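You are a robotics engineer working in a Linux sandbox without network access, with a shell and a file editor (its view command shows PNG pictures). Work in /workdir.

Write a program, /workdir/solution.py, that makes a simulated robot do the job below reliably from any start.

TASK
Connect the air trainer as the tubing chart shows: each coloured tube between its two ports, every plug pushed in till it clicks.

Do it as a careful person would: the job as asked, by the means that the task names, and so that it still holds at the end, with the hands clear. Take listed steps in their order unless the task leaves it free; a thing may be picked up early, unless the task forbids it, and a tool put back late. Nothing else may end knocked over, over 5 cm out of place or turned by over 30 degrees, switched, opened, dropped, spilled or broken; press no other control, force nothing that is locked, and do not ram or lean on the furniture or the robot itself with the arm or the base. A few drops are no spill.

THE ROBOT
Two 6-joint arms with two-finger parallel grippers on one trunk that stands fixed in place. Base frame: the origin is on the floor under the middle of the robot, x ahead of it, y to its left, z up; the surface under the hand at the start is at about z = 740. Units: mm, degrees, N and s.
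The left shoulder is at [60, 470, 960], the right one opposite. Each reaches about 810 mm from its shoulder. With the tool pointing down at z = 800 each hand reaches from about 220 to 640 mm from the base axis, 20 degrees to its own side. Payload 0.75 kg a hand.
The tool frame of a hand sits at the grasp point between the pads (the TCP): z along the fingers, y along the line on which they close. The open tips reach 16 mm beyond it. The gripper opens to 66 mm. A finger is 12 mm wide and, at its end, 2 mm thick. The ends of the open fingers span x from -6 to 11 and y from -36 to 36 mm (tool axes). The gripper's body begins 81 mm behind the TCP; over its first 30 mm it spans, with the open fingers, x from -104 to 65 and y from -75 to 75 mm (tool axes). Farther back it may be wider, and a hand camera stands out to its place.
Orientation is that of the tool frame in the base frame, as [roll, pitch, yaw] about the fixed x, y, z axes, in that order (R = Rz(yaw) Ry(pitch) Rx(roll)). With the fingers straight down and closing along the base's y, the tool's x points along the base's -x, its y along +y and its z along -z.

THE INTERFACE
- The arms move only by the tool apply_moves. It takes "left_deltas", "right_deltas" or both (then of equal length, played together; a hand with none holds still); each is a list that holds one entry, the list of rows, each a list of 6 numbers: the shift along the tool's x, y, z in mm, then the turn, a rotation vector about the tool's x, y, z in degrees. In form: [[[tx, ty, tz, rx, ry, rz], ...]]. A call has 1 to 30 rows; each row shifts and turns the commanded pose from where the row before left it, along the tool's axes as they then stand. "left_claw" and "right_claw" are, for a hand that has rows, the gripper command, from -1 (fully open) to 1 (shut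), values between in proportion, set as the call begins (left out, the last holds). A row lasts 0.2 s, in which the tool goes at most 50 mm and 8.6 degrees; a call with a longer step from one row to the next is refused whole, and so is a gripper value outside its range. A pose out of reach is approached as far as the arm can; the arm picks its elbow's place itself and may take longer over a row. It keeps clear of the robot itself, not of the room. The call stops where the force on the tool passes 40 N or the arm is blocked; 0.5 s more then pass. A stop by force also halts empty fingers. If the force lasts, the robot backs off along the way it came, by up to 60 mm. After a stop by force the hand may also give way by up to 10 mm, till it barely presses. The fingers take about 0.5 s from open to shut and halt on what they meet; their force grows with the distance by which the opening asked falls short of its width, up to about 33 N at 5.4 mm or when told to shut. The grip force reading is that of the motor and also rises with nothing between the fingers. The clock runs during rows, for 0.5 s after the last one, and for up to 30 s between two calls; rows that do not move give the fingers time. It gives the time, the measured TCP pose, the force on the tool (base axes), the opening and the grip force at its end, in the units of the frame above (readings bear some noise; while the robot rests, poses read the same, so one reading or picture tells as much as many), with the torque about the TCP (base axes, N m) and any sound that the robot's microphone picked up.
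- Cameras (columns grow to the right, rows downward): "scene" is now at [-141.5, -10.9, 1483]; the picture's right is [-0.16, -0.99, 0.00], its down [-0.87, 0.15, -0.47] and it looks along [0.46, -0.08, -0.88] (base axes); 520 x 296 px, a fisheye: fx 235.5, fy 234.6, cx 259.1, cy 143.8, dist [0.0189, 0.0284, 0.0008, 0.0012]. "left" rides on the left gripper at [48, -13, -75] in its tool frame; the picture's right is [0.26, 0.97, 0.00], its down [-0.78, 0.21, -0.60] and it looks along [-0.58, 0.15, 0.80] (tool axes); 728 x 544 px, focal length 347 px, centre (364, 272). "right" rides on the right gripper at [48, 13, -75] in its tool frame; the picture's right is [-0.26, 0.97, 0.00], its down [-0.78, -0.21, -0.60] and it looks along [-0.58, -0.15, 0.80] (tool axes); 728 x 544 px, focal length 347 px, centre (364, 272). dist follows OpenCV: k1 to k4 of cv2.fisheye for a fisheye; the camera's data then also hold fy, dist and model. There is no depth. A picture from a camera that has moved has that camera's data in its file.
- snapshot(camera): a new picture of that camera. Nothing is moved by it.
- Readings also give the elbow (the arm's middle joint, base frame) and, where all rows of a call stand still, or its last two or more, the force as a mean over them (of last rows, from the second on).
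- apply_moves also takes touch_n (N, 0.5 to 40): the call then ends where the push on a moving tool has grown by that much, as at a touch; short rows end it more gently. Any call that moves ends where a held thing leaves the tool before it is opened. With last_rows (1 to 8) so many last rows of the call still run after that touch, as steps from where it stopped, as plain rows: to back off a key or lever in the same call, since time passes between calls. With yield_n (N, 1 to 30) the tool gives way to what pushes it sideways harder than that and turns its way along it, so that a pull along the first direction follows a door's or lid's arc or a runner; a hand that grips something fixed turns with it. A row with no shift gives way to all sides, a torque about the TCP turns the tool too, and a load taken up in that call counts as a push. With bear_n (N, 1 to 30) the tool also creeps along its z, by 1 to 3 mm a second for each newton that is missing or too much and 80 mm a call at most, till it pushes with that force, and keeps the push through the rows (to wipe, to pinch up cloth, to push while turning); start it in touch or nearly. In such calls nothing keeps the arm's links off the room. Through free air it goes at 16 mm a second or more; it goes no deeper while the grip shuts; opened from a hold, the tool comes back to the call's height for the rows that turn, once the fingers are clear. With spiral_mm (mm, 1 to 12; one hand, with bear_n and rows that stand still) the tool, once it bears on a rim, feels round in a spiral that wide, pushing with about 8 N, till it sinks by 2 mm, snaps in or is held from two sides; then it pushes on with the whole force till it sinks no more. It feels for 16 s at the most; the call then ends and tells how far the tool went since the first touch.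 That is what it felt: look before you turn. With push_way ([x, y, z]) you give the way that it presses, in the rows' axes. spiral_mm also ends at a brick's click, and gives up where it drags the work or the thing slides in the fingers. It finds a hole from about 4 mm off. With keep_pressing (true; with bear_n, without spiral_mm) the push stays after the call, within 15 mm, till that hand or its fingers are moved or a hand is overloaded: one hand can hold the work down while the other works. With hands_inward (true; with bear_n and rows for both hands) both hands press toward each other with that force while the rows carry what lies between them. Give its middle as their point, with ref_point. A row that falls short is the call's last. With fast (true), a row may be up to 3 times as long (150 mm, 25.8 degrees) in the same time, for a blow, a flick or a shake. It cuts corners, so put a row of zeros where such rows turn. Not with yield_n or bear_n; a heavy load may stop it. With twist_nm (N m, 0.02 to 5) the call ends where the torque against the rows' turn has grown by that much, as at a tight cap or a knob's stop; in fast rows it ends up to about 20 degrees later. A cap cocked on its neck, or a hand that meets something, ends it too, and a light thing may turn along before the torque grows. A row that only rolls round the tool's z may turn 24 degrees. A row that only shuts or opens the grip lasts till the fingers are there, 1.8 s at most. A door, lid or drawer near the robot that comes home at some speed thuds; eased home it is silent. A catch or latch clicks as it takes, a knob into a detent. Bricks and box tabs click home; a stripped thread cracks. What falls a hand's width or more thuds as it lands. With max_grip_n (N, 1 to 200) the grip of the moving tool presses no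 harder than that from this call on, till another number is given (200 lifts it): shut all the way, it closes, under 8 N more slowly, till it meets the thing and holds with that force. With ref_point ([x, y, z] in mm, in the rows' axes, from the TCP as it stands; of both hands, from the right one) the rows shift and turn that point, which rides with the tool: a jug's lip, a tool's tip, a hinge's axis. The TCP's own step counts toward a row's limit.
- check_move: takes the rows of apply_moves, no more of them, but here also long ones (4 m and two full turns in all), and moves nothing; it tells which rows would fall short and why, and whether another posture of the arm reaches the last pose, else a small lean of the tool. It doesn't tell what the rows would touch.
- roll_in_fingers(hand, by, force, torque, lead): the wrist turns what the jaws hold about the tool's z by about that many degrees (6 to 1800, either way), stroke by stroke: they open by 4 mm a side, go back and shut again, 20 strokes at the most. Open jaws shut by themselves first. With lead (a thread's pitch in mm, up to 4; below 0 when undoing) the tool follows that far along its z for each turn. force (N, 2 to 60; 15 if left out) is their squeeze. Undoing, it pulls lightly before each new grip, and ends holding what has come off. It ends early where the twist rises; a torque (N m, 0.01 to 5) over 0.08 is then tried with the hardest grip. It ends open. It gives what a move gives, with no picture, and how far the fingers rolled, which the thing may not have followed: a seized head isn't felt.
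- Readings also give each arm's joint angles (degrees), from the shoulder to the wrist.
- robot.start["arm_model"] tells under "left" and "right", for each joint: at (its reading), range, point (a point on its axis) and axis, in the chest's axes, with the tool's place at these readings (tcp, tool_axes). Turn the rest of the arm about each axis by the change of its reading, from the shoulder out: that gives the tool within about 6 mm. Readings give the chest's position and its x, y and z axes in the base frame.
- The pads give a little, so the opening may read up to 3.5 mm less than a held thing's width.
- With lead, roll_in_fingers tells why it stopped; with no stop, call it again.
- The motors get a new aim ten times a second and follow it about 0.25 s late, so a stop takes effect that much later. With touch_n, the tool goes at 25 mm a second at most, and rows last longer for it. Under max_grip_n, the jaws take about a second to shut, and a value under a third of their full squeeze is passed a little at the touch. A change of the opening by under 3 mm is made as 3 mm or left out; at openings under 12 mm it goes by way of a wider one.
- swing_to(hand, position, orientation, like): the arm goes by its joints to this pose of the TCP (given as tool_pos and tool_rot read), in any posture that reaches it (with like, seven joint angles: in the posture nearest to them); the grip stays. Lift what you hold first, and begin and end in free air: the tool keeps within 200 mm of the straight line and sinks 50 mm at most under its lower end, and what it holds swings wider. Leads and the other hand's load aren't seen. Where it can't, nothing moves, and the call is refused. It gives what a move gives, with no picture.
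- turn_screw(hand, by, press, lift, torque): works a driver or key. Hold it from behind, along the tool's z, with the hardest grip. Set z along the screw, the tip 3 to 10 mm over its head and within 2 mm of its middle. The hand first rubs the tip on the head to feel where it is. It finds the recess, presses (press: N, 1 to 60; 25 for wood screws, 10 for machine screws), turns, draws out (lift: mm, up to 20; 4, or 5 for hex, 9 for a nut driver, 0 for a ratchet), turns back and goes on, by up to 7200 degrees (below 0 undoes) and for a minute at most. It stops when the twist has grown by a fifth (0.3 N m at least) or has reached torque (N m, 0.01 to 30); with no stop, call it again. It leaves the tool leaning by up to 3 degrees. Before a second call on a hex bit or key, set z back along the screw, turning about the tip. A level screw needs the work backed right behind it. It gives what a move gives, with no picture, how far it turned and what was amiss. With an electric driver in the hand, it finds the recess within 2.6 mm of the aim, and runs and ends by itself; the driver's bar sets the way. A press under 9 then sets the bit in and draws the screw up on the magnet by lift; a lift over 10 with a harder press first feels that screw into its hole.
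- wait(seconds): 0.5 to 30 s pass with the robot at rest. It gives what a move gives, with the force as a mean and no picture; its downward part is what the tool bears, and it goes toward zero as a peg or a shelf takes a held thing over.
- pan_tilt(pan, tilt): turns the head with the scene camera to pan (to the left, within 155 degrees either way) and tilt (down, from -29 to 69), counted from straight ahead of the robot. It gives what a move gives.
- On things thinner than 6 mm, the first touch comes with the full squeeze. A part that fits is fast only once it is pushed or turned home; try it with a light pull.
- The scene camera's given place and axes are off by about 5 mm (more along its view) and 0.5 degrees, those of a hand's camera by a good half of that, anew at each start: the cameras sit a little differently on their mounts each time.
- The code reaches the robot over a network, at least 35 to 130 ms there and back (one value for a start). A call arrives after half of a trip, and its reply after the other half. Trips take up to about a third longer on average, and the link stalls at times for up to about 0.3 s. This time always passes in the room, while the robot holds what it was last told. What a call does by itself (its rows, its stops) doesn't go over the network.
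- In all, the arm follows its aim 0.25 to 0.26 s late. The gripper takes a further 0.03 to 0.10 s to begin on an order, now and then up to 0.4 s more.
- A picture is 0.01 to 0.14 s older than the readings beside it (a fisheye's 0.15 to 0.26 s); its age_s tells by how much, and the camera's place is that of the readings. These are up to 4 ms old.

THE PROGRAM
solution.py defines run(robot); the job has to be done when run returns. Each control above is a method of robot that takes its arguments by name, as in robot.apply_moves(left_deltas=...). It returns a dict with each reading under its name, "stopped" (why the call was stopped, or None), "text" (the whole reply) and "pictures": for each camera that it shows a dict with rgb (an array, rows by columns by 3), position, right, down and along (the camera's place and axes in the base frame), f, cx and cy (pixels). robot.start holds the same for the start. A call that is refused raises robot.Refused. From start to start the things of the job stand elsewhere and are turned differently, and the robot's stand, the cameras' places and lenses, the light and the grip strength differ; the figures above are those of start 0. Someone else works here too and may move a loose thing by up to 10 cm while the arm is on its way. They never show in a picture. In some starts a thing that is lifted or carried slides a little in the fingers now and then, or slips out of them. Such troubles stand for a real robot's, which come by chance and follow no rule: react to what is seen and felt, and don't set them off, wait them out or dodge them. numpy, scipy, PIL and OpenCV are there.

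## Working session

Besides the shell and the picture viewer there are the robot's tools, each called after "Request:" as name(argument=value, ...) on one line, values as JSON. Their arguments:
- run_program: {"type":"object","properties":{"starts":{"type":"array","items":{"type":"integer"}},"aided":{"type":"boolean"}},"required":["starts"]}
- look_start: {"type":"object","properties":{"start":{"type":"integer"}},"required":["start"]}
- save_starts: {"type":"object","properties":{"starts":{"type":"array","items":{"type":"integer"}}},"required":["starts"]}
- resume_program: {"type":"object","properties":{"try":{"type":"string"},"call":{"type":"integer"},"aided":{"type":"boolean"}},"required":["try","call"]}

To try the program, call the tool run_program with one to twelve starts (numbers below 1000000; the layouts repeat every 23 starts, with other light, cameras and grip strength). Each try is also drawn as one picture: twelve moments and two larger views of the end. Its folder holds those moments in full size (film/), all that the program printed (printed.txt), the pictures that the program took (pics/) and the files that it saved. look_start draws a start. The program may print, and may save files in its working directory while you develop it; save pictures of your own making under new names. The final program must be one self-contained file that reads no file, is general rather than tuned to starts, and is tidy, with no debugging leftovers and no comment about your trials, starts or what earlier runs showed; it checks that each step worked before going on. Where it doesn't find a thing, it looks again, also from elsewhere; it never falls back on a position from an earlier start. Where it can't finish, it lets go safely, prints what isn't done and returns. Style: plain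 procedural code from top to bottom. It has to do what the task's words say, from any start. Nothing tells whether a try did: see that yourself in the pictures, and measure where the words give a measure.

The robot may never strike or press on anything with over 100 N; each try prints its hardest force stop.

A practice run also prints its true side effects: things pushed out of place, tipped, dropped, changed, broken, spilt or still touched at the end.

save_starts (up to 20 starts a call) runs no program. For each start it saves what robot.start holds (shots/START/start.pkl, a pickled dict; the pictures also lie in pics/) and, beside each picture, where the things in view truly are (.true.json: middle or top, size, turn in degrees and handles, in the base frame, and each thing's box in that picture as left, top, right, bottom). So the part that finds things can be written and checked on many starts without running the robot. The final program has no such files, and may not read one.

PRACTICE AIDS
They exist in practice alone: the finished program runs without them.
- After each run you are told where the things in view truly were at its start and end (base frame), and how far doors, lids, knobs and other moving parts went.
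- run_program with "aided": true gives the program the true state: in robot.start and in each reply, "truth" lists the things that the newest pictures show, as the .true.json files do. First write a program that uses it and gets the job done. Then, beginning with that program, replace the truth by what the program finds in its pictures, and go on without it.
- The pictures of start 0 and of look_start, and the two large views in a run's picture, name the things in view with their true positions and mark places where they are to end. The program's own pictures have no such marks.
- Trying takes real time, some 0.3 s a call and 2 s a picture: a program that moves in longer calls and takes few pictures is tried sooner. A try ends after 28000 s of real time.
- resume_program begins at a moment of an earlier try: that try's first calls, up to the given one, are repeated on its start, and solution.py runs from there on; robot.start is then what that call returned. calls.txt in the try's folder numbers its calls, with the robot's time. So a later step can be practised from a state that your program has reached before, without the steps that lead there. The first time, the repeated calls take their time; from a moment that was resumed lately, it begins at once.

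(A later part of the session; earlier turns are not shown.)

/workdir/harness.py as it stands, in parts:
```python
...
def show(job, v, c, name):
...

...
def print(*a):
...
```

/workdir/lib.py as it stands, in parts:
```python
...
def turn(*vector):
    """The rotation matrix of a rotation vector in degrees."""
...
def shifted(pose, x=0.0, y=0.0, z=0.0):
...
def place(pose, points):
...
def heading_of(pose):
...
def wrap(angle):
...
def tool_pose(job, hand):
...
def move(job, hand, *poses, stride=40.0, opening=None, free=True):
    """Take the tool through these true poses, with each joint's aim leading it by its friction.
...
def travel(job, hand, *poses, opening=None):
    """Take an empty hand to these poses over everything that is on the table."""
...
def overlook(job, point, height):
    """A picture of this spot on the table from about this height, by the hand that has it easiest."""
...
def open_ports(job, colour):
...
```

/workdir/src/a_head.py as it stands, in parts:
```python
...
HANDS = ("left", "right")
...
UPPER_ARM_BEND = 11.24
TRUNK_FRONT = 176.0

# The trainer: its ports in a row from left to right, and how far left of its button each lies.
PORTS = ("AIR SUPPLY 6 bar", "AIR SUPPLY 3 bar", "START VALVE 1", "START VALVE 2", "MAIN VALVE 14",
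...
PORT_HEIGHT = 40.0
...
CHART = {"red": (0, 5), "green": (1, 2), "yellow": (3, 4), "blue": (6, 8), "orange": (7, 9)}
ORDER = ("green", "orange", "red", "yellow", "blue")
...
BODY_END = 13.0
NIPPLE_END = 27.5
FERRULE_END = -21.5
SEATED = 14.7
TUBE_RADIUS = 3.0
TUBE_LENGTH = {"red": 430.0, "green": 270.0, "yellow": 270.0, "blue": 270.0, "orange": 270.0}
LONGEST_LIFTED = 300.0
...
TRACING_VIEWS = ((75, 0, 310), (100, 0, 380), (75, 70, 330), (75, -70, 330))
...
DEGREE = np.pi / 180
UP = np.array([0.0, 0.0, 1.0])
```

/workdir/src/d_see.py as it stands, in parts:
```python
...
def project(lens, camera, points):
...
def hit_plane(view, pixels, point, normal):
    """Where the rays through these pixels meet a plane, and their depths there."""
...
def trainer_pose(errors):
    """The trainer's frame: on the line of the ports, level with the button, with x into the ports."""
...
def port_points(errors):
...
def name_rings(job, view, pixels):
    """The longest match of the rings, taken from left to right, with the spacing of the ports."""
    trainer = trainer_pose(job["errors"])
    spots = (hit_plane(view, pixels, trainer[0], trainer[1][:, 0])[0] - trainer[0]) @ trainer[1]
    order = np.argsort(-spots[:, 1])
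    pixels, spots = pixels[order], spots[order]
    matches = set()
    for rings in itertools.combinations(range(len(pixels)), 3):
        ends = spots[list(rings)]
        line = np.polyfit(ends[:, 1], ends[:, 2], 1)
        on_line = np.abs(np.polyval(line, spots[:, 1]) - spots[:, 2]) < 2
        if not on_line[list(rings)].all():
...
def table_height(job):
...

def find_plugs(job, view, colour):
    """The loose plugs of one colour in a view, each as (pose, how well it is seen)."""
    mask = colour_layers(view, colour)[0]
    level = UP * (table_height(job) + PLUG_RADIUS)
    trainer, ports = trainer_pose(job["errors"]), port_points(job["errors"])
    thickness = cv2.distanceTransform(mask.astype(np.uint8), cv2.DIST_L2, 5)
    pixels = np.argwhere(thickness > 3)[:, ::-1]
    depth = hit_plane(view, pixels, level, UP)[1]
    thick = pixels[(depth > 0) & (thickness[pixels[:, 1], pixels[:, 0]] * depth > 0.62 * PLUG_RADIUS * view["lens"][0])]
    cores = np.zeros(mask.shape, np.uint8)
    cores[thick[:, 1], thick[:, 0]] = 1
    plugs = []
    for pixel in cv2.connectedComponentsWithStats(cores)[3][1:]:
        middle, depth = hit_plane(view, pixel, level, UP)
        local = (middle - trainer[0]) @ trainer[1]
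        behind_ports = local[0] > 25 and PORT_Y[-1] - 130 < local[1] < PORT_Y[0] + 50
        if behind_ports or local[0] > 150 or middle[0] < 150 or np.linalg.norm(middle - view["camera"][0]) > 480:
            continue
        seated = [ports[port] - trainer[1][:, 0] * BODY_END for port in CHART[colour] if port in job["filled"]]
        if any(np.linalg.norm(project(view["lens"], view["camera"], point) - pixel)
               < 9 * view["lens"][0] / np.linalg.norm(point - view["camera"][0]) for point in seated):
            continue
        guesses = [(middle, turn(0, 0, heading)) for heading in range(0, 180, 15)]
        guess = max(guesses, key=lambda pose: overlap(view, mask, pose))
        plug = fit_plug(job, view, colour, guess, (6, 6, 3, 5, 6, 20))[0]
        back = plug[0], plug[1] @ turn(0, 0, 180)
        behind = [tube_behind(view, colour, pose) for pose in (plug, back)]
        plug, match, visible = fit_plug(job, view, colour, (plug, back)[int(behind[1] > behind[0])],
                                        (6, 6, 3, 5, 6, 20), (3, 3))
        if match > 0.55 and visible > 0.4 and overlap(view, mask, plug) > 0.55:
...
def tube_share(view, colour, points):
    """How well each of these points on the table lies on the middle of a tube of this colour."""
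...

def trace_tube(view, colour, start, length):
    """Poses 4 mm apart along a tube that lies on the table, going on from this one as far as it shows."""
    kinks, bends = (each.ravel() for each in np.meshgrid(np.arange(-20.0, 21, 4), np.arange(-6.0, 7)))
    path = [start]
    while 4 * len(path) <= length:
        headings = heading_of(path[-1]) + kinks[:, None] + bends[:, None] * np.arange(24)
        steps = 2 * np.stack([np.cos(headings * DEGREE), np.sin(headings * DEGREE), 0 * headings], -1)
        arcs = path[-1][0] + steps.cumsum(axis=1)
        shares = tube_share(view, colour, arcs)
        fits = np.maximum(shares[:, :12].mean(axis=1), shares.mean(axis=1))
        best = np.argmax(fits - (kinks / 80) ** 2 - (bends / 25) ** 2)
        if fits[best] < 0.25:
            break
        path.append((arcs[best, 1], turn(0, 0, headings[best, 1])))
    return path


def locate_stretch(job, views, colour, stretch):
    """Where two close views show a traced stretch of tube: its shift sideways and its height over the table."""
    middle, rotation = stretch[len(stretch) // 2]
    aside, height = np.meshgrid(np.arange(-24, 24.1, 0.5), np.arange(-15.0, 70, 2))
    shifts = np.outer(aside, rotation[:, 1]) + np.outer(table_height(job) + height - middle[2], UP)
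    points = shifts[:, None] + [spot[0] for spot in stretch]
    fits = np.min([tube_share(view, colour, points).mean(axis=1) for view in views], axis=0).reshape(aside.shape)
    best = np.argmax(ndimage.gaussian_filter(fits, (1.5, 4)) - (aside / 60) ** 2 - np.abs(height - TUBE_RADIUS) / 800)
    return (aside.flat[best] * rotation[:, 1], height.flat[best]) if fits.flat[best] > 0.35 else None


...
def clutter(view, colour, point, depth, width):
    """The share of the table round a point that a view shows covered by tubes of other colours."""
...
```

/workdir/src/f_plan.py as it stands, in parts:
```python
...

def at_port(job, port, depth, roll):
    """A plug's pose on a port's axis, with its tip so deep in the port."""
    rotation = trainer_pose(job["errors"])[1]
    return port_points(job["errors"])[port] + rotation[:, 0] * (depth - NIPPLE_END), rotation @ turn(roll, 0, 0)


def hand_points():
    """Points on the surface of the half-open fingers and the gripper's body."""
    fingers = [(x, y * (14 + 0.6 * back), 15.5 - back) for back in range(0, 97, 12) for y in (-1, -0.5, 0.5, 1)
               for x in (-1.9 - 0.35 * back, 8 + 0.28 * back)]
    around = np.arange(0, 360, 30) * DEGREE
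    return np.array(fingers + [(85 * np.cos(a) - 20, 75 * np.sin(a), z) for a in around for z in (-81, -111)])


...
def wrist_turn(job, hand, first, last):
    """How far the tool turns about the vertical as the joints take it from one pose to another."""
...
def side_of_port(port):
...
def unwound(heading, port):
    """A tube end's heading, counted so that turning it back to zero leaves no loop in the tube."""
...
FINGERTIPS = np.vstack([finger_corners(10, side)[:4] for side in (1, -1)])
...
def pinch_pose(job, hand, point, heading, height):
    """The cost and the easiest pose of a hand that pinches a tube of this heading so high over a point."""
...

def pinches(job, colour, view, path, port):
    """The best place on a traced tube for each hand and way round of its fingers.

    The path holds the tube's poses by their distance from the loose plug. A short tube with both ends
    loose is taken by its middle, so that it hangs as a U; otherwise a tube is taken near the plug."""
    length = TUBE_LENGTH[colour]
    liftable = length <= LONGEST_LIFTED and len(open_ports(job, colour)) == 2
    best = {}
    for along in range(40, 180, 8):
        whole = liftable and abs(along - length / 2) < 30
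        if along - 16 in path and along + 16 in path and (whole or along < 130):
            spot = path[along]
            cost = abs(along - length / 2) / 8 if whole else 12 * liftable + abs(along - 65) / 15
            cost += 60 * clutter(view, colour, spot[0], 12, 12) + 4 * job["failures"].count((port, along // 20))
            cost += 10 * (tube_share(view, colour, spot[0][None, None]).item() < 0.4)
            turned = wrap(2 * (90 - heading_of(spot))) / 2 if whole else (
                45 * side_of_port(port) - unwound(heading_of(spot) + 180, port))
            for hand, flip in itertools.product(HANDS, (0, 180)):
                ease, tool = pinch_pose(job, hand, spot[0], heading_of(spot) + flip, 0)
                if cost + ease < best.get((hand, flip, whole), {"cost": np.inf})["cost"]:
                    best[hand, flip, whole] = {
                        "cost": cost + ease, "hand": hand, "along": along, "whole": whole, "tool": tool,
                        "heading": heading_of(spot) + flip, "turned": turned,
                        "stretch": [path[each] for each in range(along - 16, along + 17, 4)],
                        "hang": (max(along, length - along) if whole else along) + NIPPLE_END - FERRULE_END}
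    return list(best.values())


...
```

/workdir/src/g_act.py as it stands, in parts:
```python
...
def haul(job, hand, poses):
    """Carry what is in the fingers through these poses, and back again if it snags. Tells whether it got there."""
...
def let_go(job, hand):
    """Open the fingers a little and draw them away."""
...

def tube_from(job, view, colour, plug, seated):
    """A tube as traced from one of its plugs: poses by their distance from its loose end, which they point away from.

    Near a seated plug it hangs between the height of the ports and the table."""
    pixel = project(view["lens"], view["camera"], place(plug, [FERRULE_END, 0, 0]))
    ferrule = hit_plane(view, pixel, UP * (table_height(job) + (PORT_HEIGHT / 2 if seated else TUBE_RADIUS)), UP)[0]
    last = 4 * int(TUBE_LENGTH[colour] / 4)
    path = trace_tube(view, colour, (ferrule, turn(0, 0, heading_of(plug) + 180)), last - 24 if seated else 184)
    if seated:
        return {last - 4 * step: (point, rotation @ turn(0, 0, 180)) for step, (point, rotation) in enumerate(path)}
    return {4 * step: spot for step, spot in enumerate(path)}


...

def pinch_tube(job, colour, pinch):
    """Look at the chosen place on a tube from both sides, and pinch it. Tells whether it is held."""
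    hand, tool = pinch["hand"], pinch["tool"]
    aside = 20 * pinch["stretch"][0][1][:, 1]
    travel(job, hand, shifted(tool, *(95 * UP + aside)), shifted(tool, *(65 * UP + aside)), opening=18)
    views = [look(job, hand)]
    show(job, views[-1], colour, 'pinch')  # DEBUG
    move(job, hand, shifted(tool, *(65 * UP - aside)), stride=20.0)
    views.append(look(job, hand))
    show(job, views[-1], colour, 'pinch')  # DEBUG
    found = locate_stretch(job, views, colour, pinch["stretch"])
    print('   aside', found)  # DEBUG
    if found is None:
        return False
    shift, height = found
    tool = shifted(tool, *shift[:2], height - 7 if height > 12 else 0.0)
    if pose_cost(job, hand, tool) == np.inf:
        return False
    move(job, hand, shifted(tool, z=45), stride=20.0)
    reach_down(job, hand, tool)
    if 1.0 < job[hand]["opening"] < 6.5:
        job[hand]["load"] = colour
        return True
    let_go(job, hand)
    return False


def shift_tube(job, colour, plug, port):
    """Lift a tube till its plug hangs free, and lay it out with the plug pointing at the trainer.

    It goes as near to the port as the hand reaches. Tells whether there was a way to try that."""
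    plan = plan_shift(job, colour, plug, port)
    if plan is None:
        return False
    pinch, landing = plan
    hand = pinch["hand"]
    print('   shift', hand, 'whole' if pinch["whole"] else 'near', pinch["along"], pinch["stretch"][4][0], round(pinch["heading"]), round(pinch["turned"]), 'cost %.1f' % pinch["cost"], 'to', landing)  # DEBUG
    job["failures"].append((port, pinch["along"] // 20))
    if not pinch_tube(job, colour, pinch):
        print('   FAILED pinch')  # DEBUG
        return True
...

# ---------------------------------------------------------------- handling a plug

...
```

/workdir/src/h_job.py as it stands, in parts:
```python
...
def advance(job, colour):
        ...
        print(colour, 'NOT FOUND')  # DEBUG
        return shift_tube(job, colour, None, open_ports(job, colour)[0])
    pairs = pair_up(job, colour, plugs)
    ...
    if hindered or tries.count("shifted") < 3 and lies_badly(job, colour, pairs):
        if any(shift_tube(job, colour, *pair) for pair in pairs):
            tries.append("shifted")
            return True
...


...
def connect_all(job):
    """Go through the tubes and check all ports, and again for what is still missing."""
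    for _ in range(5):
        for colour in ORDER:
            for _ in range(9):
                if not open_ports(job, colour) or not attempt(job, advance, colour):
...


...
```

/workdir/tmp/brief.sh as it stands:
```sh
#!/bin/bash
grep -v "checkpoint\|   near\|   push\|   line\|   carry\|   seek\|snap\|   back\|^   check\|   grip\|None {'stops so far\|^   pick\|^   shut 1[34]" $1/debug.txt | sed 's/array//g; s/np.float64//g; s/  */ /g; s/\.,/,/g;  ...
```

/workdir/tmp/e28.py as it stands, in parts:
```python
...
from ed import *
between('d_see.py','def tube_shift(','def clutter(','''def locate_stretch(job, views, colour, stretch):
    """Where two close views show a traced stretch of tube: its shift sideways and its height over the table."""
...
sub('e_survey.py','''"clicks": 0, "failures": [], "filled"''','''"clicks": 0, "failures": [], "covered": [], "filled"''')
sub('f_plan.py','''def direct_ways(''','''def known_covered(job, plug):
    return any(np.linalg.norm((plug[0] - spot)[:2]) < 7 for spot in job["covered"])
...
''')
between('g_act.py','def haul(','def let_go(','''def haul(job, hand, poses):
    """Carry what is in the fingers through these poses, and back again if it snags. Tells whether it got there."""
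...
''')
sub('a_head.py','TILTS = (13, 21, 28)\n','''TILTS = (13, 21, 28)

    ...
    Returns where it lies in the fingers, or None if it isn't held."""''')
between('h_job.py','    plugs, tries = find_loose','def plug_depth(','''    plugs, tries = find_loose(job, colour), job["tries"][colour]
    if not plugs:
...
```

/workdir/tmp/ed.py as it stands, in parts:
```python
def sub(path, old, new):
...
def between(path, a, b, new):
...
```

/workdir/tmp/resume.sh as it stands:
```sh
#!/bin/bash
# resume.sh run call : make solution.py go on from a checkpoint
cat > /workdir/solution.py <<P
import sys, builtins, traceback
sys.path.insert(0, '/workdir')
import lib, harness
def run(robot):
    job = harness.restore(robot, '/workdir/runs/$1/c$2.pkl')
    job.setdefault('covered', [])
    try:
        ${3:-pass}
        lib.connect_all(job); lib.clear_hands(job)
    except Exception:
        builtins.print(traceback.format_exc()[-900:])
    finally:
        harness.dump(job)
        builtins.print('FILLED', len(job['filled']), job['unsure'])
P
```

```bash
cd /workdir; tmp/brief.sh runs/028_start10 | head -90;  ls runs/028_start10/v | tr '\n' ' ' | cut -c1-900
```

```text
yellow call 485 [[533, 127, 749], 143, 4] []
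 traced False 38 plans 0
 traced False 37 plans 0
 traced False 47 plans 0
 traced False 1 plans 0
 traced True 48 plans 4
 shift right near 104 [506.2 -16.2 759.3] -165 -60 cost 5.0 to [453.8 47.1 739.3]
 aside None
 FAILED pinch
yellow call 525 [[521, 130, 746], 51, 4] []
 traced False 20 plans 0
 traced False 34 plans 0
 traced False 1 plans 0
 traced False 47 plans 3
 shift left near 64 [470.8 63.8 742.3] 68 -113 cost 1.1 to [453.8 47.1 739.3]
 aside [-15.8, 6.3, -0. ], 37.0
 shut 2.6 miss [-0.4 -0.9 0.6 -0.1 0.3 0.2]
 haul [457.2 73.4 819.3] lag 9.0 [-3. 5.5 -3.7]
 haul [457.2 73.4 819.3] lag 8.8 [ 1.6 1.7 -7.7]
 haul [456.2 68.7 843.6] lag 26.7 [ 14.2 -8.7 -13.2]
 SNAG
 FAILED shift
 [call 553] pop
yellow call 557 [[470, 85, 749], 16, 4] [False, 1.3, 4, 'left', 28]
 NOT SEATED 3 0.0
yellow call 600 [[507, 95, 748], 97, 3] []
 traced False 28 plans 0
 traced False 27 plans 0
 traced False 47 plans 0
 traced False 29 plans 0
 traced True 33 plans 0
 traced True 27 plans 0
 traced True 62 plans 1
 traced True 55 plans 1
 shift left near 40 [503.9 72. 759.4] -80 -55 cost 20.7 to [438.7 85.2 739.4]
 aside [6.4, 1.1, 0. ], 7.0
 FAILED pinch
yellow call 627 [[507, 95, 748], 100, 3] []
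 traced False 29 plans 0
 traced False 27 plans 0
 traced False 47 plans 0
 traced False 28 plans 0
 traced True 32 plans 0
 traced True 27 plans 0
 traced True 62 plans 1
 traced True 55 plans 1
 shift left near 48 [504.1 64.2 759.4] -79 -56 cost 24.4 to [438.6 85.2 739.4]
 aside [7.4, 1.4, 0. ], 7.0
 FAILED pinch
yellow call 654 [[507, 95, 748], 100, 3] []
 traced False 29 plans 0
 traced False 27 plans 0
 traced False 47 plans 0
 traced False 28 plans 0
 traced True 32 plans 0
 traced True 27 plans 0
 traced True 62 plans 2
 traced True 55 plans 2
 shift left near 40 [503. 72.2 759.4] -77 -58 cost 24.7 to [438.6 85.2 739.4]
 aside [7.3, 1.7, 0. ], 7.0
 FAILED pinch
yellow call 681 [[507, 96, 748], 101, 3] []
 traced False 28 plans 0
 traced False 27 plans 0
 traced False 47 plans 0
 traced False 29 plans 0
 traced True 33 plans 0
 traced True 27 plans 0
 traced True 62 plans 1
 traced True 55 plans 1
 shift left near 40 [503.9 71.8 759.4] -80 -55 cost 32.7 to [438.6 85.2 739.4]
 aside [6.4, 1.1, 0. ], 7.0
 FAILED pinch
yellow call 708 [[508, 95, 747], 100, 3] []
 traced False 28 plans 0
 traced False 27 plans 0
 traced False 47 plans 0
 traced False 28 plans 0
 traced True 32 plans 0
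 traced True 27 plans 0
 traced True 62 plans 1
 traced True 55 plans 1
 shift left near 40 [505.5 72.4 759.3] -85 -50 cost 36.9 to [438.6 85.2 739.3]
 aside [6. , 0.5, 0. ], 7.0
 FAILED pinch
yellow call 735 [[507, 95, 748], 100, 3] []
 traced False 28 plans 0
 traced False 27 plans 0
 traced False 47 plans 0
 traced False 28 plans 0
0485_find.pkl 0488_trace.pkl 0490_trace.pkl 0492_trace.pkl 0494_trace.pkl 0496_trace.pkl 0501_pinch.pkl 0503_pinch.pkl 0507_find.pkl 0509_find.pkl 0511_find.pkl 0514_find.pkl 0517_find.pkl 0519_find.pkl 0522_find.pkl 0525_find.pkl 0527_trace.pkl 0529_trace.pkl 0531_trace.pkl 0533_trace.pkl 0537_pinch.pkl 0539_pinch.pkl 0557_find.pkl 0559_pick.pkl 0567_held.pkl 0572_line.pkl 0574_line.pkl 0592_check.pkl 0595_check.pkl 0597_check.pkl 0600_find.pkl 0602_trace.pkl 0604_trace.pkl 0606_trace.pkl 0608_trace.pkl 0610_trace.pkl 0612_trace.pkl 0614_trace.pkl 0617_trace.pkl 0622_pinch.pkl 0624_pinch.pkl 0627_find.pkl 0629_trace.pkl 0631_trace.pkl 0633_trace.pkl 0635_trace.pkl 0637_trace.pkl 0639_trace.pkl 0641_trace.pkl 0644_trace.pkl 0649_pinch.pkl 0651_pinch.pkl 0654_find.pkl 0656_trace.pkl 0658_trace.pkl 0660_trace.pkl 0662_trace.pkl 0664_trace.pkl 0666_trace.pkl 0668_trace.pkl 0671_trace.pkl 06
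```

```bash
cd /workdir; python tmp/v3.py 028s10 3 0.62 496 501 503 533 537 539 557 600 622
```

```text
(no output)
```

View /workdir/tmp/m.png

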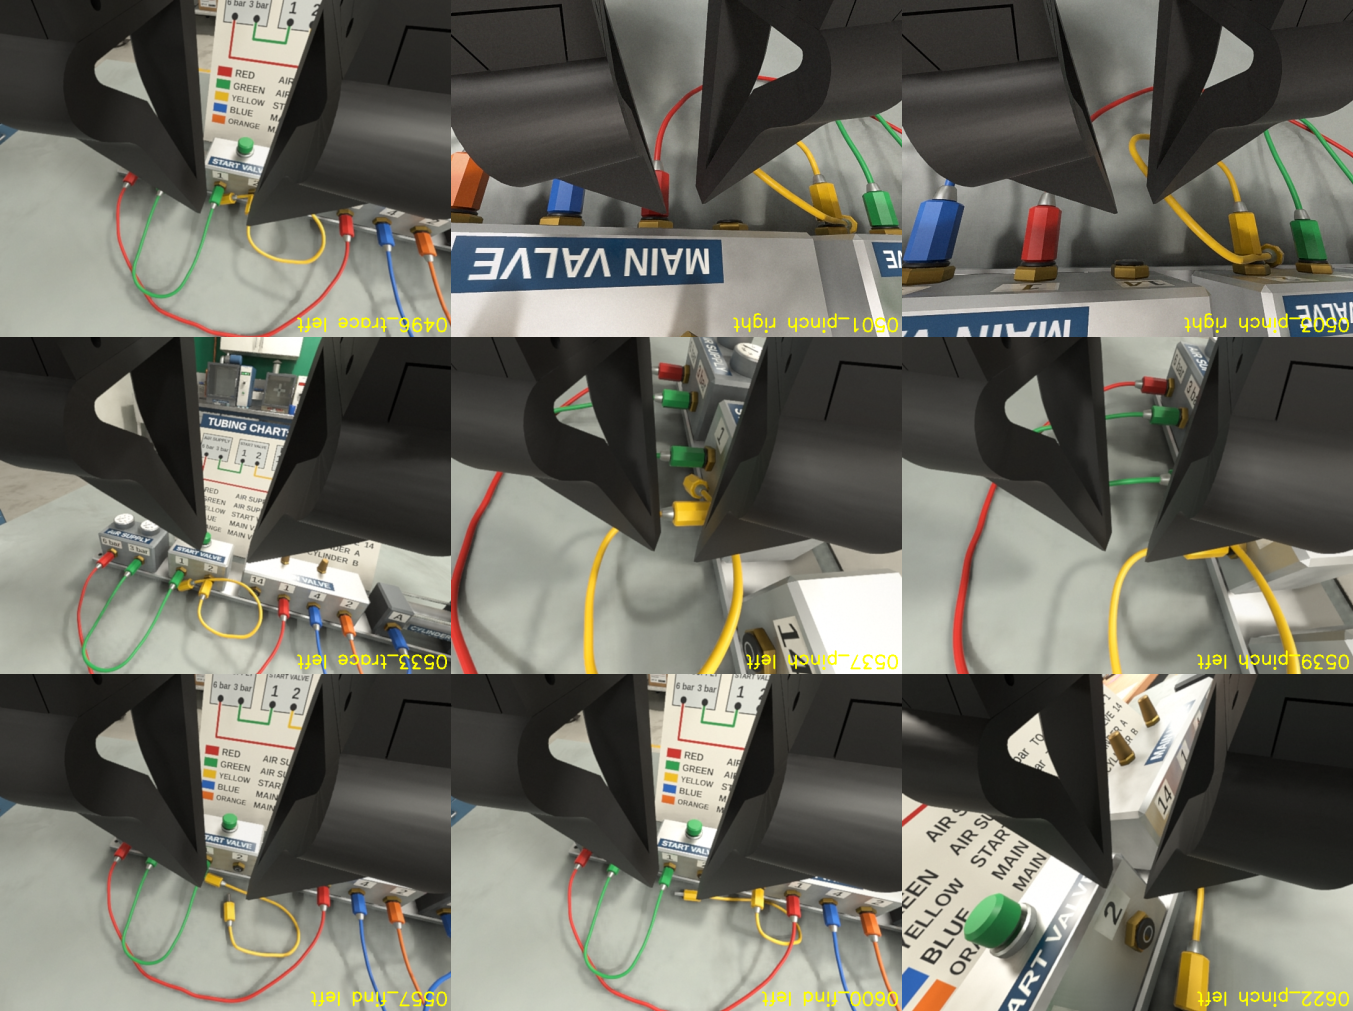

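```bash
cd /workdir; cat > tmp/e29.py <<'E'
import sys; sys.path.insert(0,'/workdir/tmp')
from ed import *
between('d_see.py','def trace_tube(','def locate_stretch(','''def trace_tube(job, view, colour, plug, height, length):
    """Poses 4 mm apart along a plug's tube, taken to lie at this height, as far as it shows or till a seated plug."""
    points = [place(plug, [FERRULE_END, 0, 0])] + [each[0] for each in seated_plugs(job, colour)]
    start, *ends = hit_plane(view, project(view["lens"], view["camera"], np.array(points)), UP * (table_height(job) + height), UP)[0]
    kinks, bends = (each.ravel() for each in np.meshgrid(np.arange(-20.0, 21, 4), np.arange(-6.0, 7)))
    path = [(start, turn(0, 0, heading_of(plug) + 180))]
    while 4 * len(path) <= length and all(np.linalg.norm(path[-1][0] - end) > 16 for end in ends):
        headings = heading_of(path[-1]) + kinks[:, None] + bends[:, None] * np.arange(24)
        steps = 2 * np.stack([np.cos(headings * DEGREE), np.sin(headings * DEGREE), 0 * headings], -1)
        arcs = path[-1][0] + steps.cumsum(axis=1)
        shares = tube_share(view, colour, arcs)
        fits = np.maximum(shares[:, :12].mean(axis=1), shares.mean(axis=1))
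        best = np.argmax(fits - (kinks / 80) ** 2 - (bends / 25) ** 2)
        if fits[best] < 0.25:
            break
        path.append((arcs[best, 1], turn(0, 0, headings[best, 1])))
    return path


''')
sub('d_see.py','np.arange(-24, 24.1, 0.5), np.arange(-15.0, 70, 2)','np.arange(-28, 28.1, 0.5), np.arange(-15.0, 70, 2)')
sub('d_see.py','''def find_plugs(''','''def at_port(job, port, depth, roll):
    """A plug's pose on a port's axis, with its tip so deep in the port."""
    rotation = trainer_pose(job["errors"])[1]
    return port_points(job["errors"])[port] + rotation[:, 0] * (depth - NIPPLE_END), rotation @ turn(roll, 0, 0)


def seated_plugs(job, colour):
    return [at_port(job, port, SEATED, 0) for port in CHART[colour] if port in job["filled"]]


def find_plugs(''')
sub('d_see.py','''        seated = [ports[port] - trainer[1][:, 0] * BODY_END for port in CHART[colour] if port in job["filled"]]
        if any(np.linalg.norm(project(view["lens"], view["camera"], point) - pixel)
               < 9 * view["lens"][0] / np.linalg.norm(point - view["camera"][0]) for point in seated):
''','''        if any(np.linalg.norm(project(view["lens"], view["camera"], point) - pixel)
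               < 9 * view["lens"][0] / np.linalg.norm(point - view["camera"][0]) for point, _ in seated_plugs(job, colour)):
''')
sub('d_see.py','''    trainer, ports = trainer_pose(job["errors"]), port_points(job["errors"])
    thickness''','''    trainer = trainer_pose(job["errors"])
    thickness''')
between('f_plan.py','def at_port(','def hand_points(','')
between('f_plan.py','def pinches(',None,'''def place_cost(job, colour, view, path, step):
    """How much speaks against pinching a traced tube at this step: the trainer, other tubes, failed tries."""
    point, failures = path[step][0], job["failures"].count((colour, step // 5))
    if point[0] > trainer_pose(job["errors"])[0][0] - 45 or failures > 1:
        return np.inf
    hidden = tube_share(view, colour, point[None, None]).item() < 0.4
    return 60 * clutter(view, colour, point, 12, 12) + 10 * hidden + 4 * failures


def pinches_at(job, path, step, cost):
    """The ways to pinch a traced tube at this step, for each hand and way round of its fingers."""
    pinches = []
    for hand, flip in itertools.product(HANDS, (0, 180)) if cost < np.inf else ():
        heading = heading_of(path[step]) + flip
        ease, tool = pinch_pose(job, hand, path[step][0], heading, 0)
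        if tool is not None:
            pinches.append({"cost": cost + ease, "hand": hand, "flip": flip, "heading": heading, "tool": tool,
                            "step": step, "stretch": path[step - 4:step + 5]})
    return pinches


def lifting_pinches(job, colour, view, path, port):
    """The best places to lift a tube that was traced from a loose plug.

    A short loose tube is taken by its middle, so that it hangs as a U; otherwise a tube is taken near the plug."""
    length = TUBE_LENGTH[colour]
    liftable = length <= LONGEST_LIFTED and len(open_ports(job, colour)) == 2
    pinches = []
    for step in range(10, len(path) - 4, 2):
        along, heading = 4.0 * step, heading_of(path[step])
        whole = liftable and abs(along - length / 2) < 30
        if whole:
            cost, hang, turned = abs(along - length / 2) / 8, max(along, length - along), wrap(180 - 2 * heading) / 2
        else:
            cost, hang = 12 * liftable + abs(along - 65) / 15 if along < 130 else np.inf, along
            turned = 45 * side_of_port(port) - unwound(heading + 180, port)
        pinches += [dict(pinch, whole=whole, turned=turned, hang=hang + NIPPLE_END - FERRULE_END)
                    for pinch in pinches_at(job, path, step, cost + place_cost(job, colour, view, path, step))]
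    pinches.sort(key=lambda pinch: -pinch["cost"])
    return list({(pinch["hand"], pinch["flip"], pinch["whole"]): pinch for pinch in pinches}.values())


def laying_points(pinch, landing, port):
    """Where the fingertips go, each as (x, y, height), to set a hanging plug on a landing and draw it flat."""
    way = 0.0 if pinch["whole"] else 45 * side_of_port(port) * DEGREE
    run = 0.92 * pinch["hang"] if pinch["whole"] else pinch["hang"] + 8
    first = np.r_[landing[:2], pinch["hang"] - 10]
    last = np.array([landing[0] - run * np.cos(way), landing[1] - run * np.sin(way), 10.0])
    return np.vstack([first + 55 * UP, np.linspace(first, last, 5)])


def landings(job, colour, pinch, port):
    """The places, each with its cost, on which a pinched tube's plug can be set down on the way to its port."""
    ports, front = port_points(job["errors"]), trainer_pose(job["errors"])[0][0]
    target = ports[list(CHART[colour]) if pinch["whole"] else [port], 1].mean()
    fixed = [place(plug, [FERRULE_END, 0, 0]) - table_height(job) * UP for plug in seated_plugs(job, colour)]
    slack = TUBE_LENGTH[colour] - 4 * pinch["step"] - 25
    places = []
    for back, aside in itertools.product((85, 70, 125, 165), sorted(range(-400, 401, 20), key=abs)):
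        landing = np.array([front - back, target + aside, table_height(job)])
        cost = abs(aside) / 25 + abs(back - 85) / 20
        points = laying_points(pinch, landing, port)[[0, -1]]
        if cost > min([each[0] for each in places], default=np.inf) + 6 or points[1, 0] < NEAREST_LAID or any(
                np.linalg.norm(points - end, axis=1).max() > slack for end in fixed):
            continue
        for point in points:
            ease, tool = pinch_pose(job, pinch["hand"], point, pinch["heading"] + pinch["turned"], point[2])
            cost += 0.3 * ease
        if cost < np.inf and abs(wrist_turn(job, pinch["hand"], pinch["tool"], tool) - pinch["turned"]) < 120:
            places.append((cost, landing))
    return sorted(places, key=lambda each: each[0])
''')
sub('a_head.py','TRUNK_FRONT = 176.0\n','TRUNK_FRONT = 176.0\nNEAREST_LAID = 225.0\n')
between('g_act.py','def tube_from(','def pinch_tube(','''def tracings(job, colour, plug, height, length):
    """Look at a plug's tube from one place after another, and give each view with the tube as traced in it."""
    for back, aside, distance in TRACING_VIEWS:
        view = overlook(job, place(plug, [-back, aside, 0]), distance)
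        if view is not None:
            show(job, view, colour, 'trace')  # DEBUG
            yield view, trace_tube(job, view, colour, plug, height, length)


def plan_shift(job, colour, plug, port):
    """Look at a tube and at where it should go. Returns the pinch and the landing, or None."""
    plans = []
    for view, path in tracings(job, colour, plug, TUBE_RADIUS, 184):
        for pinch in lifting_pinches(job, colour, view, path, port):
            places = landings(job, colour, pinch, port)
            plans += [(pinch, places)] if places else []
        print('   traced', len(path), 'plans', len(plans))  # DEBUG
        if any(pinch["cost"] < 12 for pinch, _ in plans):
            break
    if not plans:
        return None
    pinch, places = min(plans, key=lambda plan: plan[0]["cost"] + plan[1][0][0])
    view = overlook(job, places[0][1] - [30, 0, 0], 300.0)
    if view is not None:
        places = [(cost + 60 * clutter(view, colour, landing - [30, 0, 0], 30, 55 if pinch["whole"] else 25), landing)
                  for cost, landing in places]
    return pinch, min(places, key=lambda each: each[0])[1]


''')
sub('g_act.py','''    travel(job, hand, shifted(tool, *(95 * UP + aside)), shifted(tool, *(65 * UP + aside)), opening=18)
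''','''    job["failures"].append((colour, pinch["step"] // 5))
    travel(job, hand, shifted(tool, *(100 * UP + aside)), shifted(tool, *(75 * UP + aside)), opening=18)
''')
sub('g_act.py','shifted(tool, *(65 * UP - aside))','shifted(tool, *(75 * UP - aside))')
between('g_act.py',"    print('   shift', hand","# ---------------------------------------------------------------- handling a plug",'''    print('   shift', hand, 'whole' if pinch["whole"] else 'near', 4 * pinch["step"], pinch["stretch"][4][0], round(pinch["heading"]), round(pinch["turned"]), 'cost %.1f' % pinch["cost"], 'to', landing)  # DEBUG
    if not pinch_tube(job, colour, pinch):
        print('   FAILED pinch')  # DEBUG
        return True
    top, *laying = laying_points(pinch, landing, port)
    low = fingertips(job, hand) + 33 * UP
    high = low if seated_plugs(job, colour) else np.array([max(low[0], 290.0), low[1], max(low[2], top[2])])
    shares = np.linspace(0, 1, 2 + int(np.linalg.norm(top - high) / 80 + abs(pinch["turned"]) / 60))
    way = [(point, 0.0) for point in np.linspace(low, high, 1 + int((high[2] - low[2]) / 55), endpoint=False)]
    way += [(high + share * (top - high), share) for share in shares]
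    job["plugs"][colour] = []
    if haul(job, hand, pinching_poses(job, pinch, way)):
        move(job, hand, *pinching_poses(job, pinch, [(point, 1.0) for point in laying]), stride=12.0, free=False)
        job["hints"][colour].insert(0, landing - [40, 0, 0])
        job["failures"].pop()
    else:
        print('   FAILED shift')  # DEBUG
        job["hints"][colour].insert(0, fingertips(job, hand))
    let_go(job, hand)
    return True


def draw_out(job, colour):
    """Follow a tube from its seated end as far as it lies open, pinch it there and draw it away from the trainer.

    That brings out a loose plug that is hidden or cornered. Tells whether there was a way to try it."""
    pinches = []
    for plug in seated_plugs(job, colour):
        for view, path in tracings(job, colour, plug, PORT_HEIGHT / 2, TUBE_LENGTH[colour] - 40):
            for step in range(20, len(path) - 4, 3):
                goal = np.r_[place(plug, [FERRULE_END + 20 - 4 * step, 0, 0])[:2], 15.0]
                goal[0] = max(goal[0], NEAREST_LAID)
                for pinch in pinches_at(job, path, step, place_cost(job, colour, view, path, step) - step / 2):
                    ease = pinch_pose(job, pinch["hand"], goal, pinch["heading"], goal[2])[0]
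                    pinches += [dict(pinch, cost=pinch["cost"] + ease, goal=goal, turned=0.0)] * int(ease < np.inf)
    if not pinches:
        return False
    pinch = min(pinches, key=lambda each: each["cost"])
    print('   draw', pinch["hand"], 4 * pinch["step"], pinch["stretch"][4][0], round(pinch["heading"]), 'cost %.1f' % pinch["cost"], 'to', pinch["goal"])  # DEBUG
    if pinch_tube(job, colour, pinch):
        start = fingertips(job, pinch["hand"]) + 12 * UP
        points = np.linspace(start, pinch["goal"], 2 + int(np.linalg.norm(pinch["goal"] - start) / 20))
        if haul(job, pinch["hand"], pinching_poses(job, pinch, [(point, 0.0) for point in points])):
            job["failures"].pop()
        job["hints"][colour].insert(0, fingertips(job, pinch["hand"]) + [60, 0, 0])
        let_go(job, pinch["hand"])
    return True


''')
sub('g_act.py','''def shift_tube(''','''def fingertips(job, hand):
    """Where a hand's fingertips are, as (x, y, height over the table)."""
    return place(tool_pose(job, hand), FINGERTIPS).mean(axis=0) - table_height(job) * UP


def pinching_poses(job, pinch, way):
    """The poses that take a pinch along a way of (fingertips' place, share of its turn), as far as in reach."""
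    poses = [pinch_pose(job, pinch["hand"], point, pinch["heading"] + share * pinch["turned"], point[2])[1]
             for point, share in way]
    return [pose for pose in poses if pose is not None]


def shift_tube(''')
sub('h_job.py','return shift_tube(job, colour, None, open_ports(job, colour)[0])','return draw_out(job, colour)')
sub('h_job.py','''        if any(shift_tube(job, colour, *pair) for pair in pairs):
''','''        if any(shift_tube(job, colour, *pair) for pair in pairs) or hindered and draw_out(job, colour):
''')
sub('h_job.py','''    for _ in range(5):
        for colour in ORDER:''','''    for _ in range(5):
        job["failures"] = []
        for colour in ORDER:''')
E
python tmp/e29.py && ./build.sh && tmp/resume.sh 027_start10 483 && python -c "import lib"
```

```text
(no output)
```

Request:
resume_program(try="027_start10", call=483)

```text
start 10: the program ran to its end; ended at 1043 s after 359 calls; force stops 0; side effects: none; picture: runs/029_start10/film.png
truly, at the start (base frame, mm): red link tube middle [319.0, -60.0, 743.0]; red tube plug middle [423.0, 48.0, 747.0], turned -74.0 degrees; red tube plug middle [464.0, -96.0, 747.0], turned -74.0 degrees; green link tube middle [274.0, 126.0, 743.0]; green tube plug middle [369.0, 123.0, 747.0], turned -113.0 degrees; green tube plug middle [342.0, 60.0, 747.0], turned -113.0 degrees; yellow link tube middle [351.0, -302.0, 743.0]; yellow tube plug middle [435.0, -258.0, 747.0], turned -83.0 degrees; yellow tube plug middle [443.0, -326.0, 747.0], turned -83.0 degrees; blue link tube middle [344.0, 357.0, 743.0]; orange link tube middle [280.0, -113.0, 744.0]; orange tube plug middle [390.0, -91.0, 747.0], turned -95.0 degrees; orange tube plug middle [382.0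, -158.0, 747.0], turned -97.0 degrees; start valve button middle [567.0, 113.0, 830.0], slid to -0.0 (shut 0.0, open 5.0); tubing chart middle [730.0, -7.0, 873.0], turned -92.0 degrees
truly, at the end (base frame, mm): red link tube middle [402.0, 118.0, 757.0]; green link tube middle [422.0, 178.0, 767.0]; green tube plug middle [509.0, 218.0, 780.0], turned -90.0 degrees; green tube plug middle [509.0, 138.0, 780.0], turned -90.0 degrees; yellow link tube middle [460.0, 49.0, 777.0]; yellow tube plug middle [509.0, 87.0, 780.0], turned -91.0 degrees; yellow tube plug middle [509.0, 9.0, 780.0], turned -90.0 degrees; blue link tube middle [428.0, -127.0, 782.0]; blue tube plug middle [509.0, -197.0, 780.0], turned -90.0 degrees; orange link tube middle [412.0, -216.0, 761.0]; orange tube plug middle [510.0, -303.0, 780.0], turned -90.0 degrees; start valve button middle [567.0, 113.0, 830.0], slid to -0.0 (shut 0.0, open 5.0)
truly, parts that move: start valve button slides from 0 (shut) to 5 (open) mm: -0 at the start, -0 to -0 on the way, -0 at the end
FILLED 10 {3}
```

```bash
cd /workdir; tmp/brief.sh runs/029_start10 | head -60;  ls runs/029_start10/v | tr '\n' ' ' | cut -c1-700
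```

```text
yellow call 485 [[533, 127, 749], 144, 4] []
 traced 38 plans 0
 traced 37 plans 0
 traced 47 plans 0
 traced 1 plans 0
 draw left 128 [471.8 -9.8 759.3] -37 cost -14.1 to [381.5 85.2 15. ]
 aside [2.1, 2.8, 0. ], 43.0
 shut 1.7 miss [-0.2 0.1 0.1 0.2 0.1 -0. ]
 haul [397.1 70.2 774.8] lag 12.3 [10. -3.9 -1.2]
 SNAG
yellow call 524 [[435, 119, 750], 153, 4] [False, 9.4, 4, 'left', 13]
 FAILED stuck
yellow call 529 [[433, 117, 750], 141, 4] []
 traced 47 plans 0
 traced 47 plans 0
 traced 47 plans 0
 traced 22 plans 3
 shift left near 64 [476.8 48.7 742.3] 84 -129 cost 1.3 to [453.8 67.1 739.3]
 aside [-12.4, 1.3, -0. ], 45.0
 shut 2.0 miss [-1.1 -0.5 -0.2 0. 0.2 0.3]
yellow call 561 [[384, 79, 752], 161, 4] [False, 5.0, 4, 'left', 21]
 NOT SEATED 3 10.302569311392848
 NOT SEATED 3 14.090866857535076
 NOT SEATED 3 14.319029482128016
 NOT SEATED 3 14.480278589838372
 NOT SEATED 3 14.386190064306879
0485_find.pkl 0488_trace.pkl 0490_trace.pkl 0492_trace.pkl 0494_trace.pkl 0496_trace.pkl 0498_trace.pkl 0500_trace.pkl 0502_trace.pkl 0504_pinch.pkl 0506_pinch.pkl 0524_find.pkl 0526_pick.pkl 0529_find.pkl 0531_trace.pkl 0533_trace.pkl 0535_trace.pkl 0537_trace.pkl 0541_pinch.pkl 0543_pinch.pkl 0561_find.pkl 0563_pick.pkl 0569_held.pkl 0580_line.pkl 0582_line.pkl 0598_check.pkl 0601_check.pkl 0603_check.pkl 0606_check.pkl 0608_check.pkl 0649_check.pkl 0652_check.pkl 0654_check.pkl 0697_check.pkl 0700_check.pkl 0702_check.pkl 0747_check.pkl 0750_check.pkl 0752_check.pkl 0795_check.pkl 0798_check.pkl 0800_check.pkl 
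```

```bash
cd /workdir; awk '/yellow call 561/,0' runs/029_start10/debug.txt | sed 's/array//g; s/np.float64//g; s/  */ /g' | cut -c1-120 | sed -n 14,70p; python tmp/v3.py 029s10 3 0.62 524 526 537 561 598 601 603 606 608
```

```text
 push 22.0 [0. 0.] [13.6 -0.2 1.4] [-20.1 6.2 -7.5] [-0.3 -0.8 -0.4] 1
checkpoint c595 at call 595
 check [0, 1, 2, 3] {0: 14.5, 1: 14.9, 2: 14.7, 3: 10.7, 4: None}
 check [4, 5, 6, 7] {3: 11.1, 4: 14.4, 5: 14.7, 6: 15.2, 7: 15.1, 8: 15.4}
 check [8, 9] {8: 15.1, 9: 14.9, 7: 14.8}
 check [3] {2: None, 3: 11.7, 4: 15.2}
 check [3] {2: None, 3: 10.3, 4: 14.3}
 NOT SEATED 3 10.302569311392848
 shut 14.2 miss [-0.8 -0.3 -0.4 -0. 0.1 -0. ]
 push 10.0 [0. 0.] [11. -1.5 0.4] [-9.6 -0.5 0.2] [ 0.1 0.3 -0.1] 0
 push 14.0 [0. 0.] [11.9 -0.9 0.5] [-15.2 0.9 -1.7] [ 0.1 -0.1 -0.1] 0
 push 18.0 [0. 0.] [12.5 -1.1 0.6] [-20.9 0.9 -2.2] [ 0.1 -0.3 -0.2] 0
 push 22.0 [0. 0.] [12.8 -1.4 0.6] [-25.6 3.3 -1.5] [ 0. -0.3 -0.3] 0
 push 22.0 [1.5 0. ] [13.1 -1.6 1.3] [-27.3 8.3 -4.5] [-0.1 -0.6 -0.9] 0
 push 22.0 [-1.5 0. ] [13.5 -1.6 1.3] [-25.6 -0.3 4.9] [0.1 0.6 0.2] 0
 push 22.0 [0. 0.9] [13.5 -1.7 1.4] [-29.6 8.6 3.2] [ 0.1 -0.8 -0.8] 0
 push 22.0 [ 0. -0.9] [13.7 -2.1 1.2] [-28.9 6.5 3.7] [ 0.2 -0.2 -0.2] 0
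 push 22.0 [3. 0.] [13.4 -1.8 1.3] [-29.8 8.8 -2.7] [ 0. -0.5 -0.6] 0
 push 22.0 [-3. 0.] [14.2 -1.4 1.7] [-25.8 -1.1 5.8] [-0.1 0.6 0.5] 0
 push 22.0 [-3. 0.] [14.2 -1.4 1.7] [-23.5 -1.4 4.4] [0. 0.5 0.3] 0
 push 22.0 [-1.5 0. ] [14.3 -1.4 1.7] [-26.1 3.6 4.8] [ 0.1 -0.7 -0.2] 0
 push 22.0 [-4.5 0. ] [14.5 -1.3 2.2] [-25.1 -1.9 6.4] [-0.3 0.6 0.3] 0
 push 22.0 [-3. 0.9] [14.4 -1.3 2.4] [-26.3 5.8 -2.6] [-0.2 -0.5 -0.6] 0
 push 22.0 [-3. -0.9] [14.6 -1.5 2.2] [-24.6 1.5 3.6] [ 0.1 -0.3 0.3] 0
 push 22.0 [0. 0.] [14.5 -1.6 2.1] [-27.4 7.6 -4.7] [-0.4 -0.6 -0.5] 0
 push 22.0 [-6. 0.] [14.8 -1.1 3.2] [-24.3 -2.5 3.7] [0. 0.4 0.4] 0
 push 22.0 [-3. 1.8] [14.7 -1.3 3.3] [-25.9 5.4 -3.7] [ 0. -0.8 -1. ] 0
 push 22.0 [-3. -1.8] [15.1 -1.8 2.7] [-24.5 -0.9 4.3] [ 0.1 -0.1 0.5] 0
 push 22.0 [1.5 0. ] [15.3 -1.4 1.7] [-28. 6.1 -3.5] [-0.3 -0.4 -0.5] 0
 push 22.0 [-7.5 0. ] [16.2 -1.4 3.3] [-23.9 -2.4 4.2] [-0.4 0.6 0.3] 0
 push 22.0 [-7.5 0. ] [16.1 -1.4 3.4] [-24.3 -0.8 3.3] [-0.4 0.6 0.3] 0
 push 22.0 [-6. 0.] [16.1 -1.6 3.6] [-25. 4.2 -1. ] [ 0.2 -0.6 -0.6] 0
 push 22.0 [-9. 0.] [16.4 -1.4 4.3] [-25. -2.2 5.2] [-0.1 0.2 0.5] 0
 push 22.0 [-7.5 0.9] [16.4 -1.5 4.4] [-25.2 3.5 3.5] [ 0.2 -0.7 -1. ] 0
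 push 22.0 [-7.5 -0.9] [16.6 -1.4 4.3] [-23.4 -1.1 3.5] [ 0.2 -0.3 0.2] 0
 push 22.0 [-4.5 0. ] [16.5 -1.5 4. ] [-24.4 3.8 -3.6] [-0.2 -0.4 -0.4] 0
 push 22.0 [-10.5 0. ] [16.5 -1. 4.9] [-23.4 -3.5 5. ] [-0.3 0.6 0.8] 0
checkpoint c646 at call 646
 check [0, 1, 2, 3] {0: 14.7, 1: 15.0, 2: 15.0, 3: 14.2, 4: None}
 check [4, 5, 6, 7] {3: 14.3, 4: 14.4, 5: 14.7, 6: 15.2, 7: 15.0, 8: 15.6}
 check [8, 9] {8: 15.5, 9: 15.2, 7: 15.2}
 NOT SEATED 3 14.090866857535076
 shut 13.9 miss [-0.7 -0.6 0.4 0.1 0.1 0.1]
 push 10.0 [0. 0.] [12.5 -1. 0.3] [-13.3 -1.7 6.3] [ 0.3 0.4 -0.2] 0
 push 14.0 [0. 0.] [12.4 -1. 0.4] [-16.3 -1. 1.9] [ 0.4 0.2 -0.1] 0
 push 18.0 [0. 0.] [12.4 -1.2 0.3] [-21.2 -2.6 4.5] [ 0.2 -0. 0. ] 0
 push 22.0 [1.5 0. ] [12.7 -1.5 0.2] [-28.6 7. 4.7] [ 0.2 -1. -0.8] 0
 push 22.0 [-1.5 0. ] [13.2 -1.4 0.9] [-25.6 -0.1 4.2] [-0.2 0.3 0.2] 0
 push 22.0 [0. 0.9] [13.1 -1.3 1.4] [-27. 7.6 -4.3] [-0.1 -0.5 -1.1] 0
 push 22.0 [ 0. -0.9] [13.1 -1.3 1.4] [-23.8 0.3 -0.6] [-0. -0.5 0.5] 0
 push 22.0 [3. 0.] [13. -1.3 1.2] [-28.9 8.2 -3.9] [-0.3 -0.5 -0.8] 0
 push 22.0 [-3. 0.] [13.9 -1.3 1.8] [-26.3 -0.2 6.2] [-0.2 0.6 0.3] 0
 push 22.0 [-3. 0.] [14. -1.4 1.8] [-24.6 -0.9 6.2] [-0.2 0.4 0.1] 0
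 push 22.0 [-1.5 0. ] [13.9 -1.5 2.1] [-27.3 5.7 -0.6] [ 0.1 -0.6 -0.5] 0
 push 22.0 [-4.5 0. ] [14.2 -1.3 2.6] [-26.2 -1.7 5.6] [0.1 0.4 0.3] 0
 push 22.0 [-3. 0.9] [14.2 -1.4 2.5] [-29.5 6.6 5.9] [ 0.2 -0.9 -0.8] 0
 push 22.0 [-3. -0.9] [14.4 -1.6 2.4] [-25.8 2.7 5.6] [ 0.1 -0.2 0.1] 0
```

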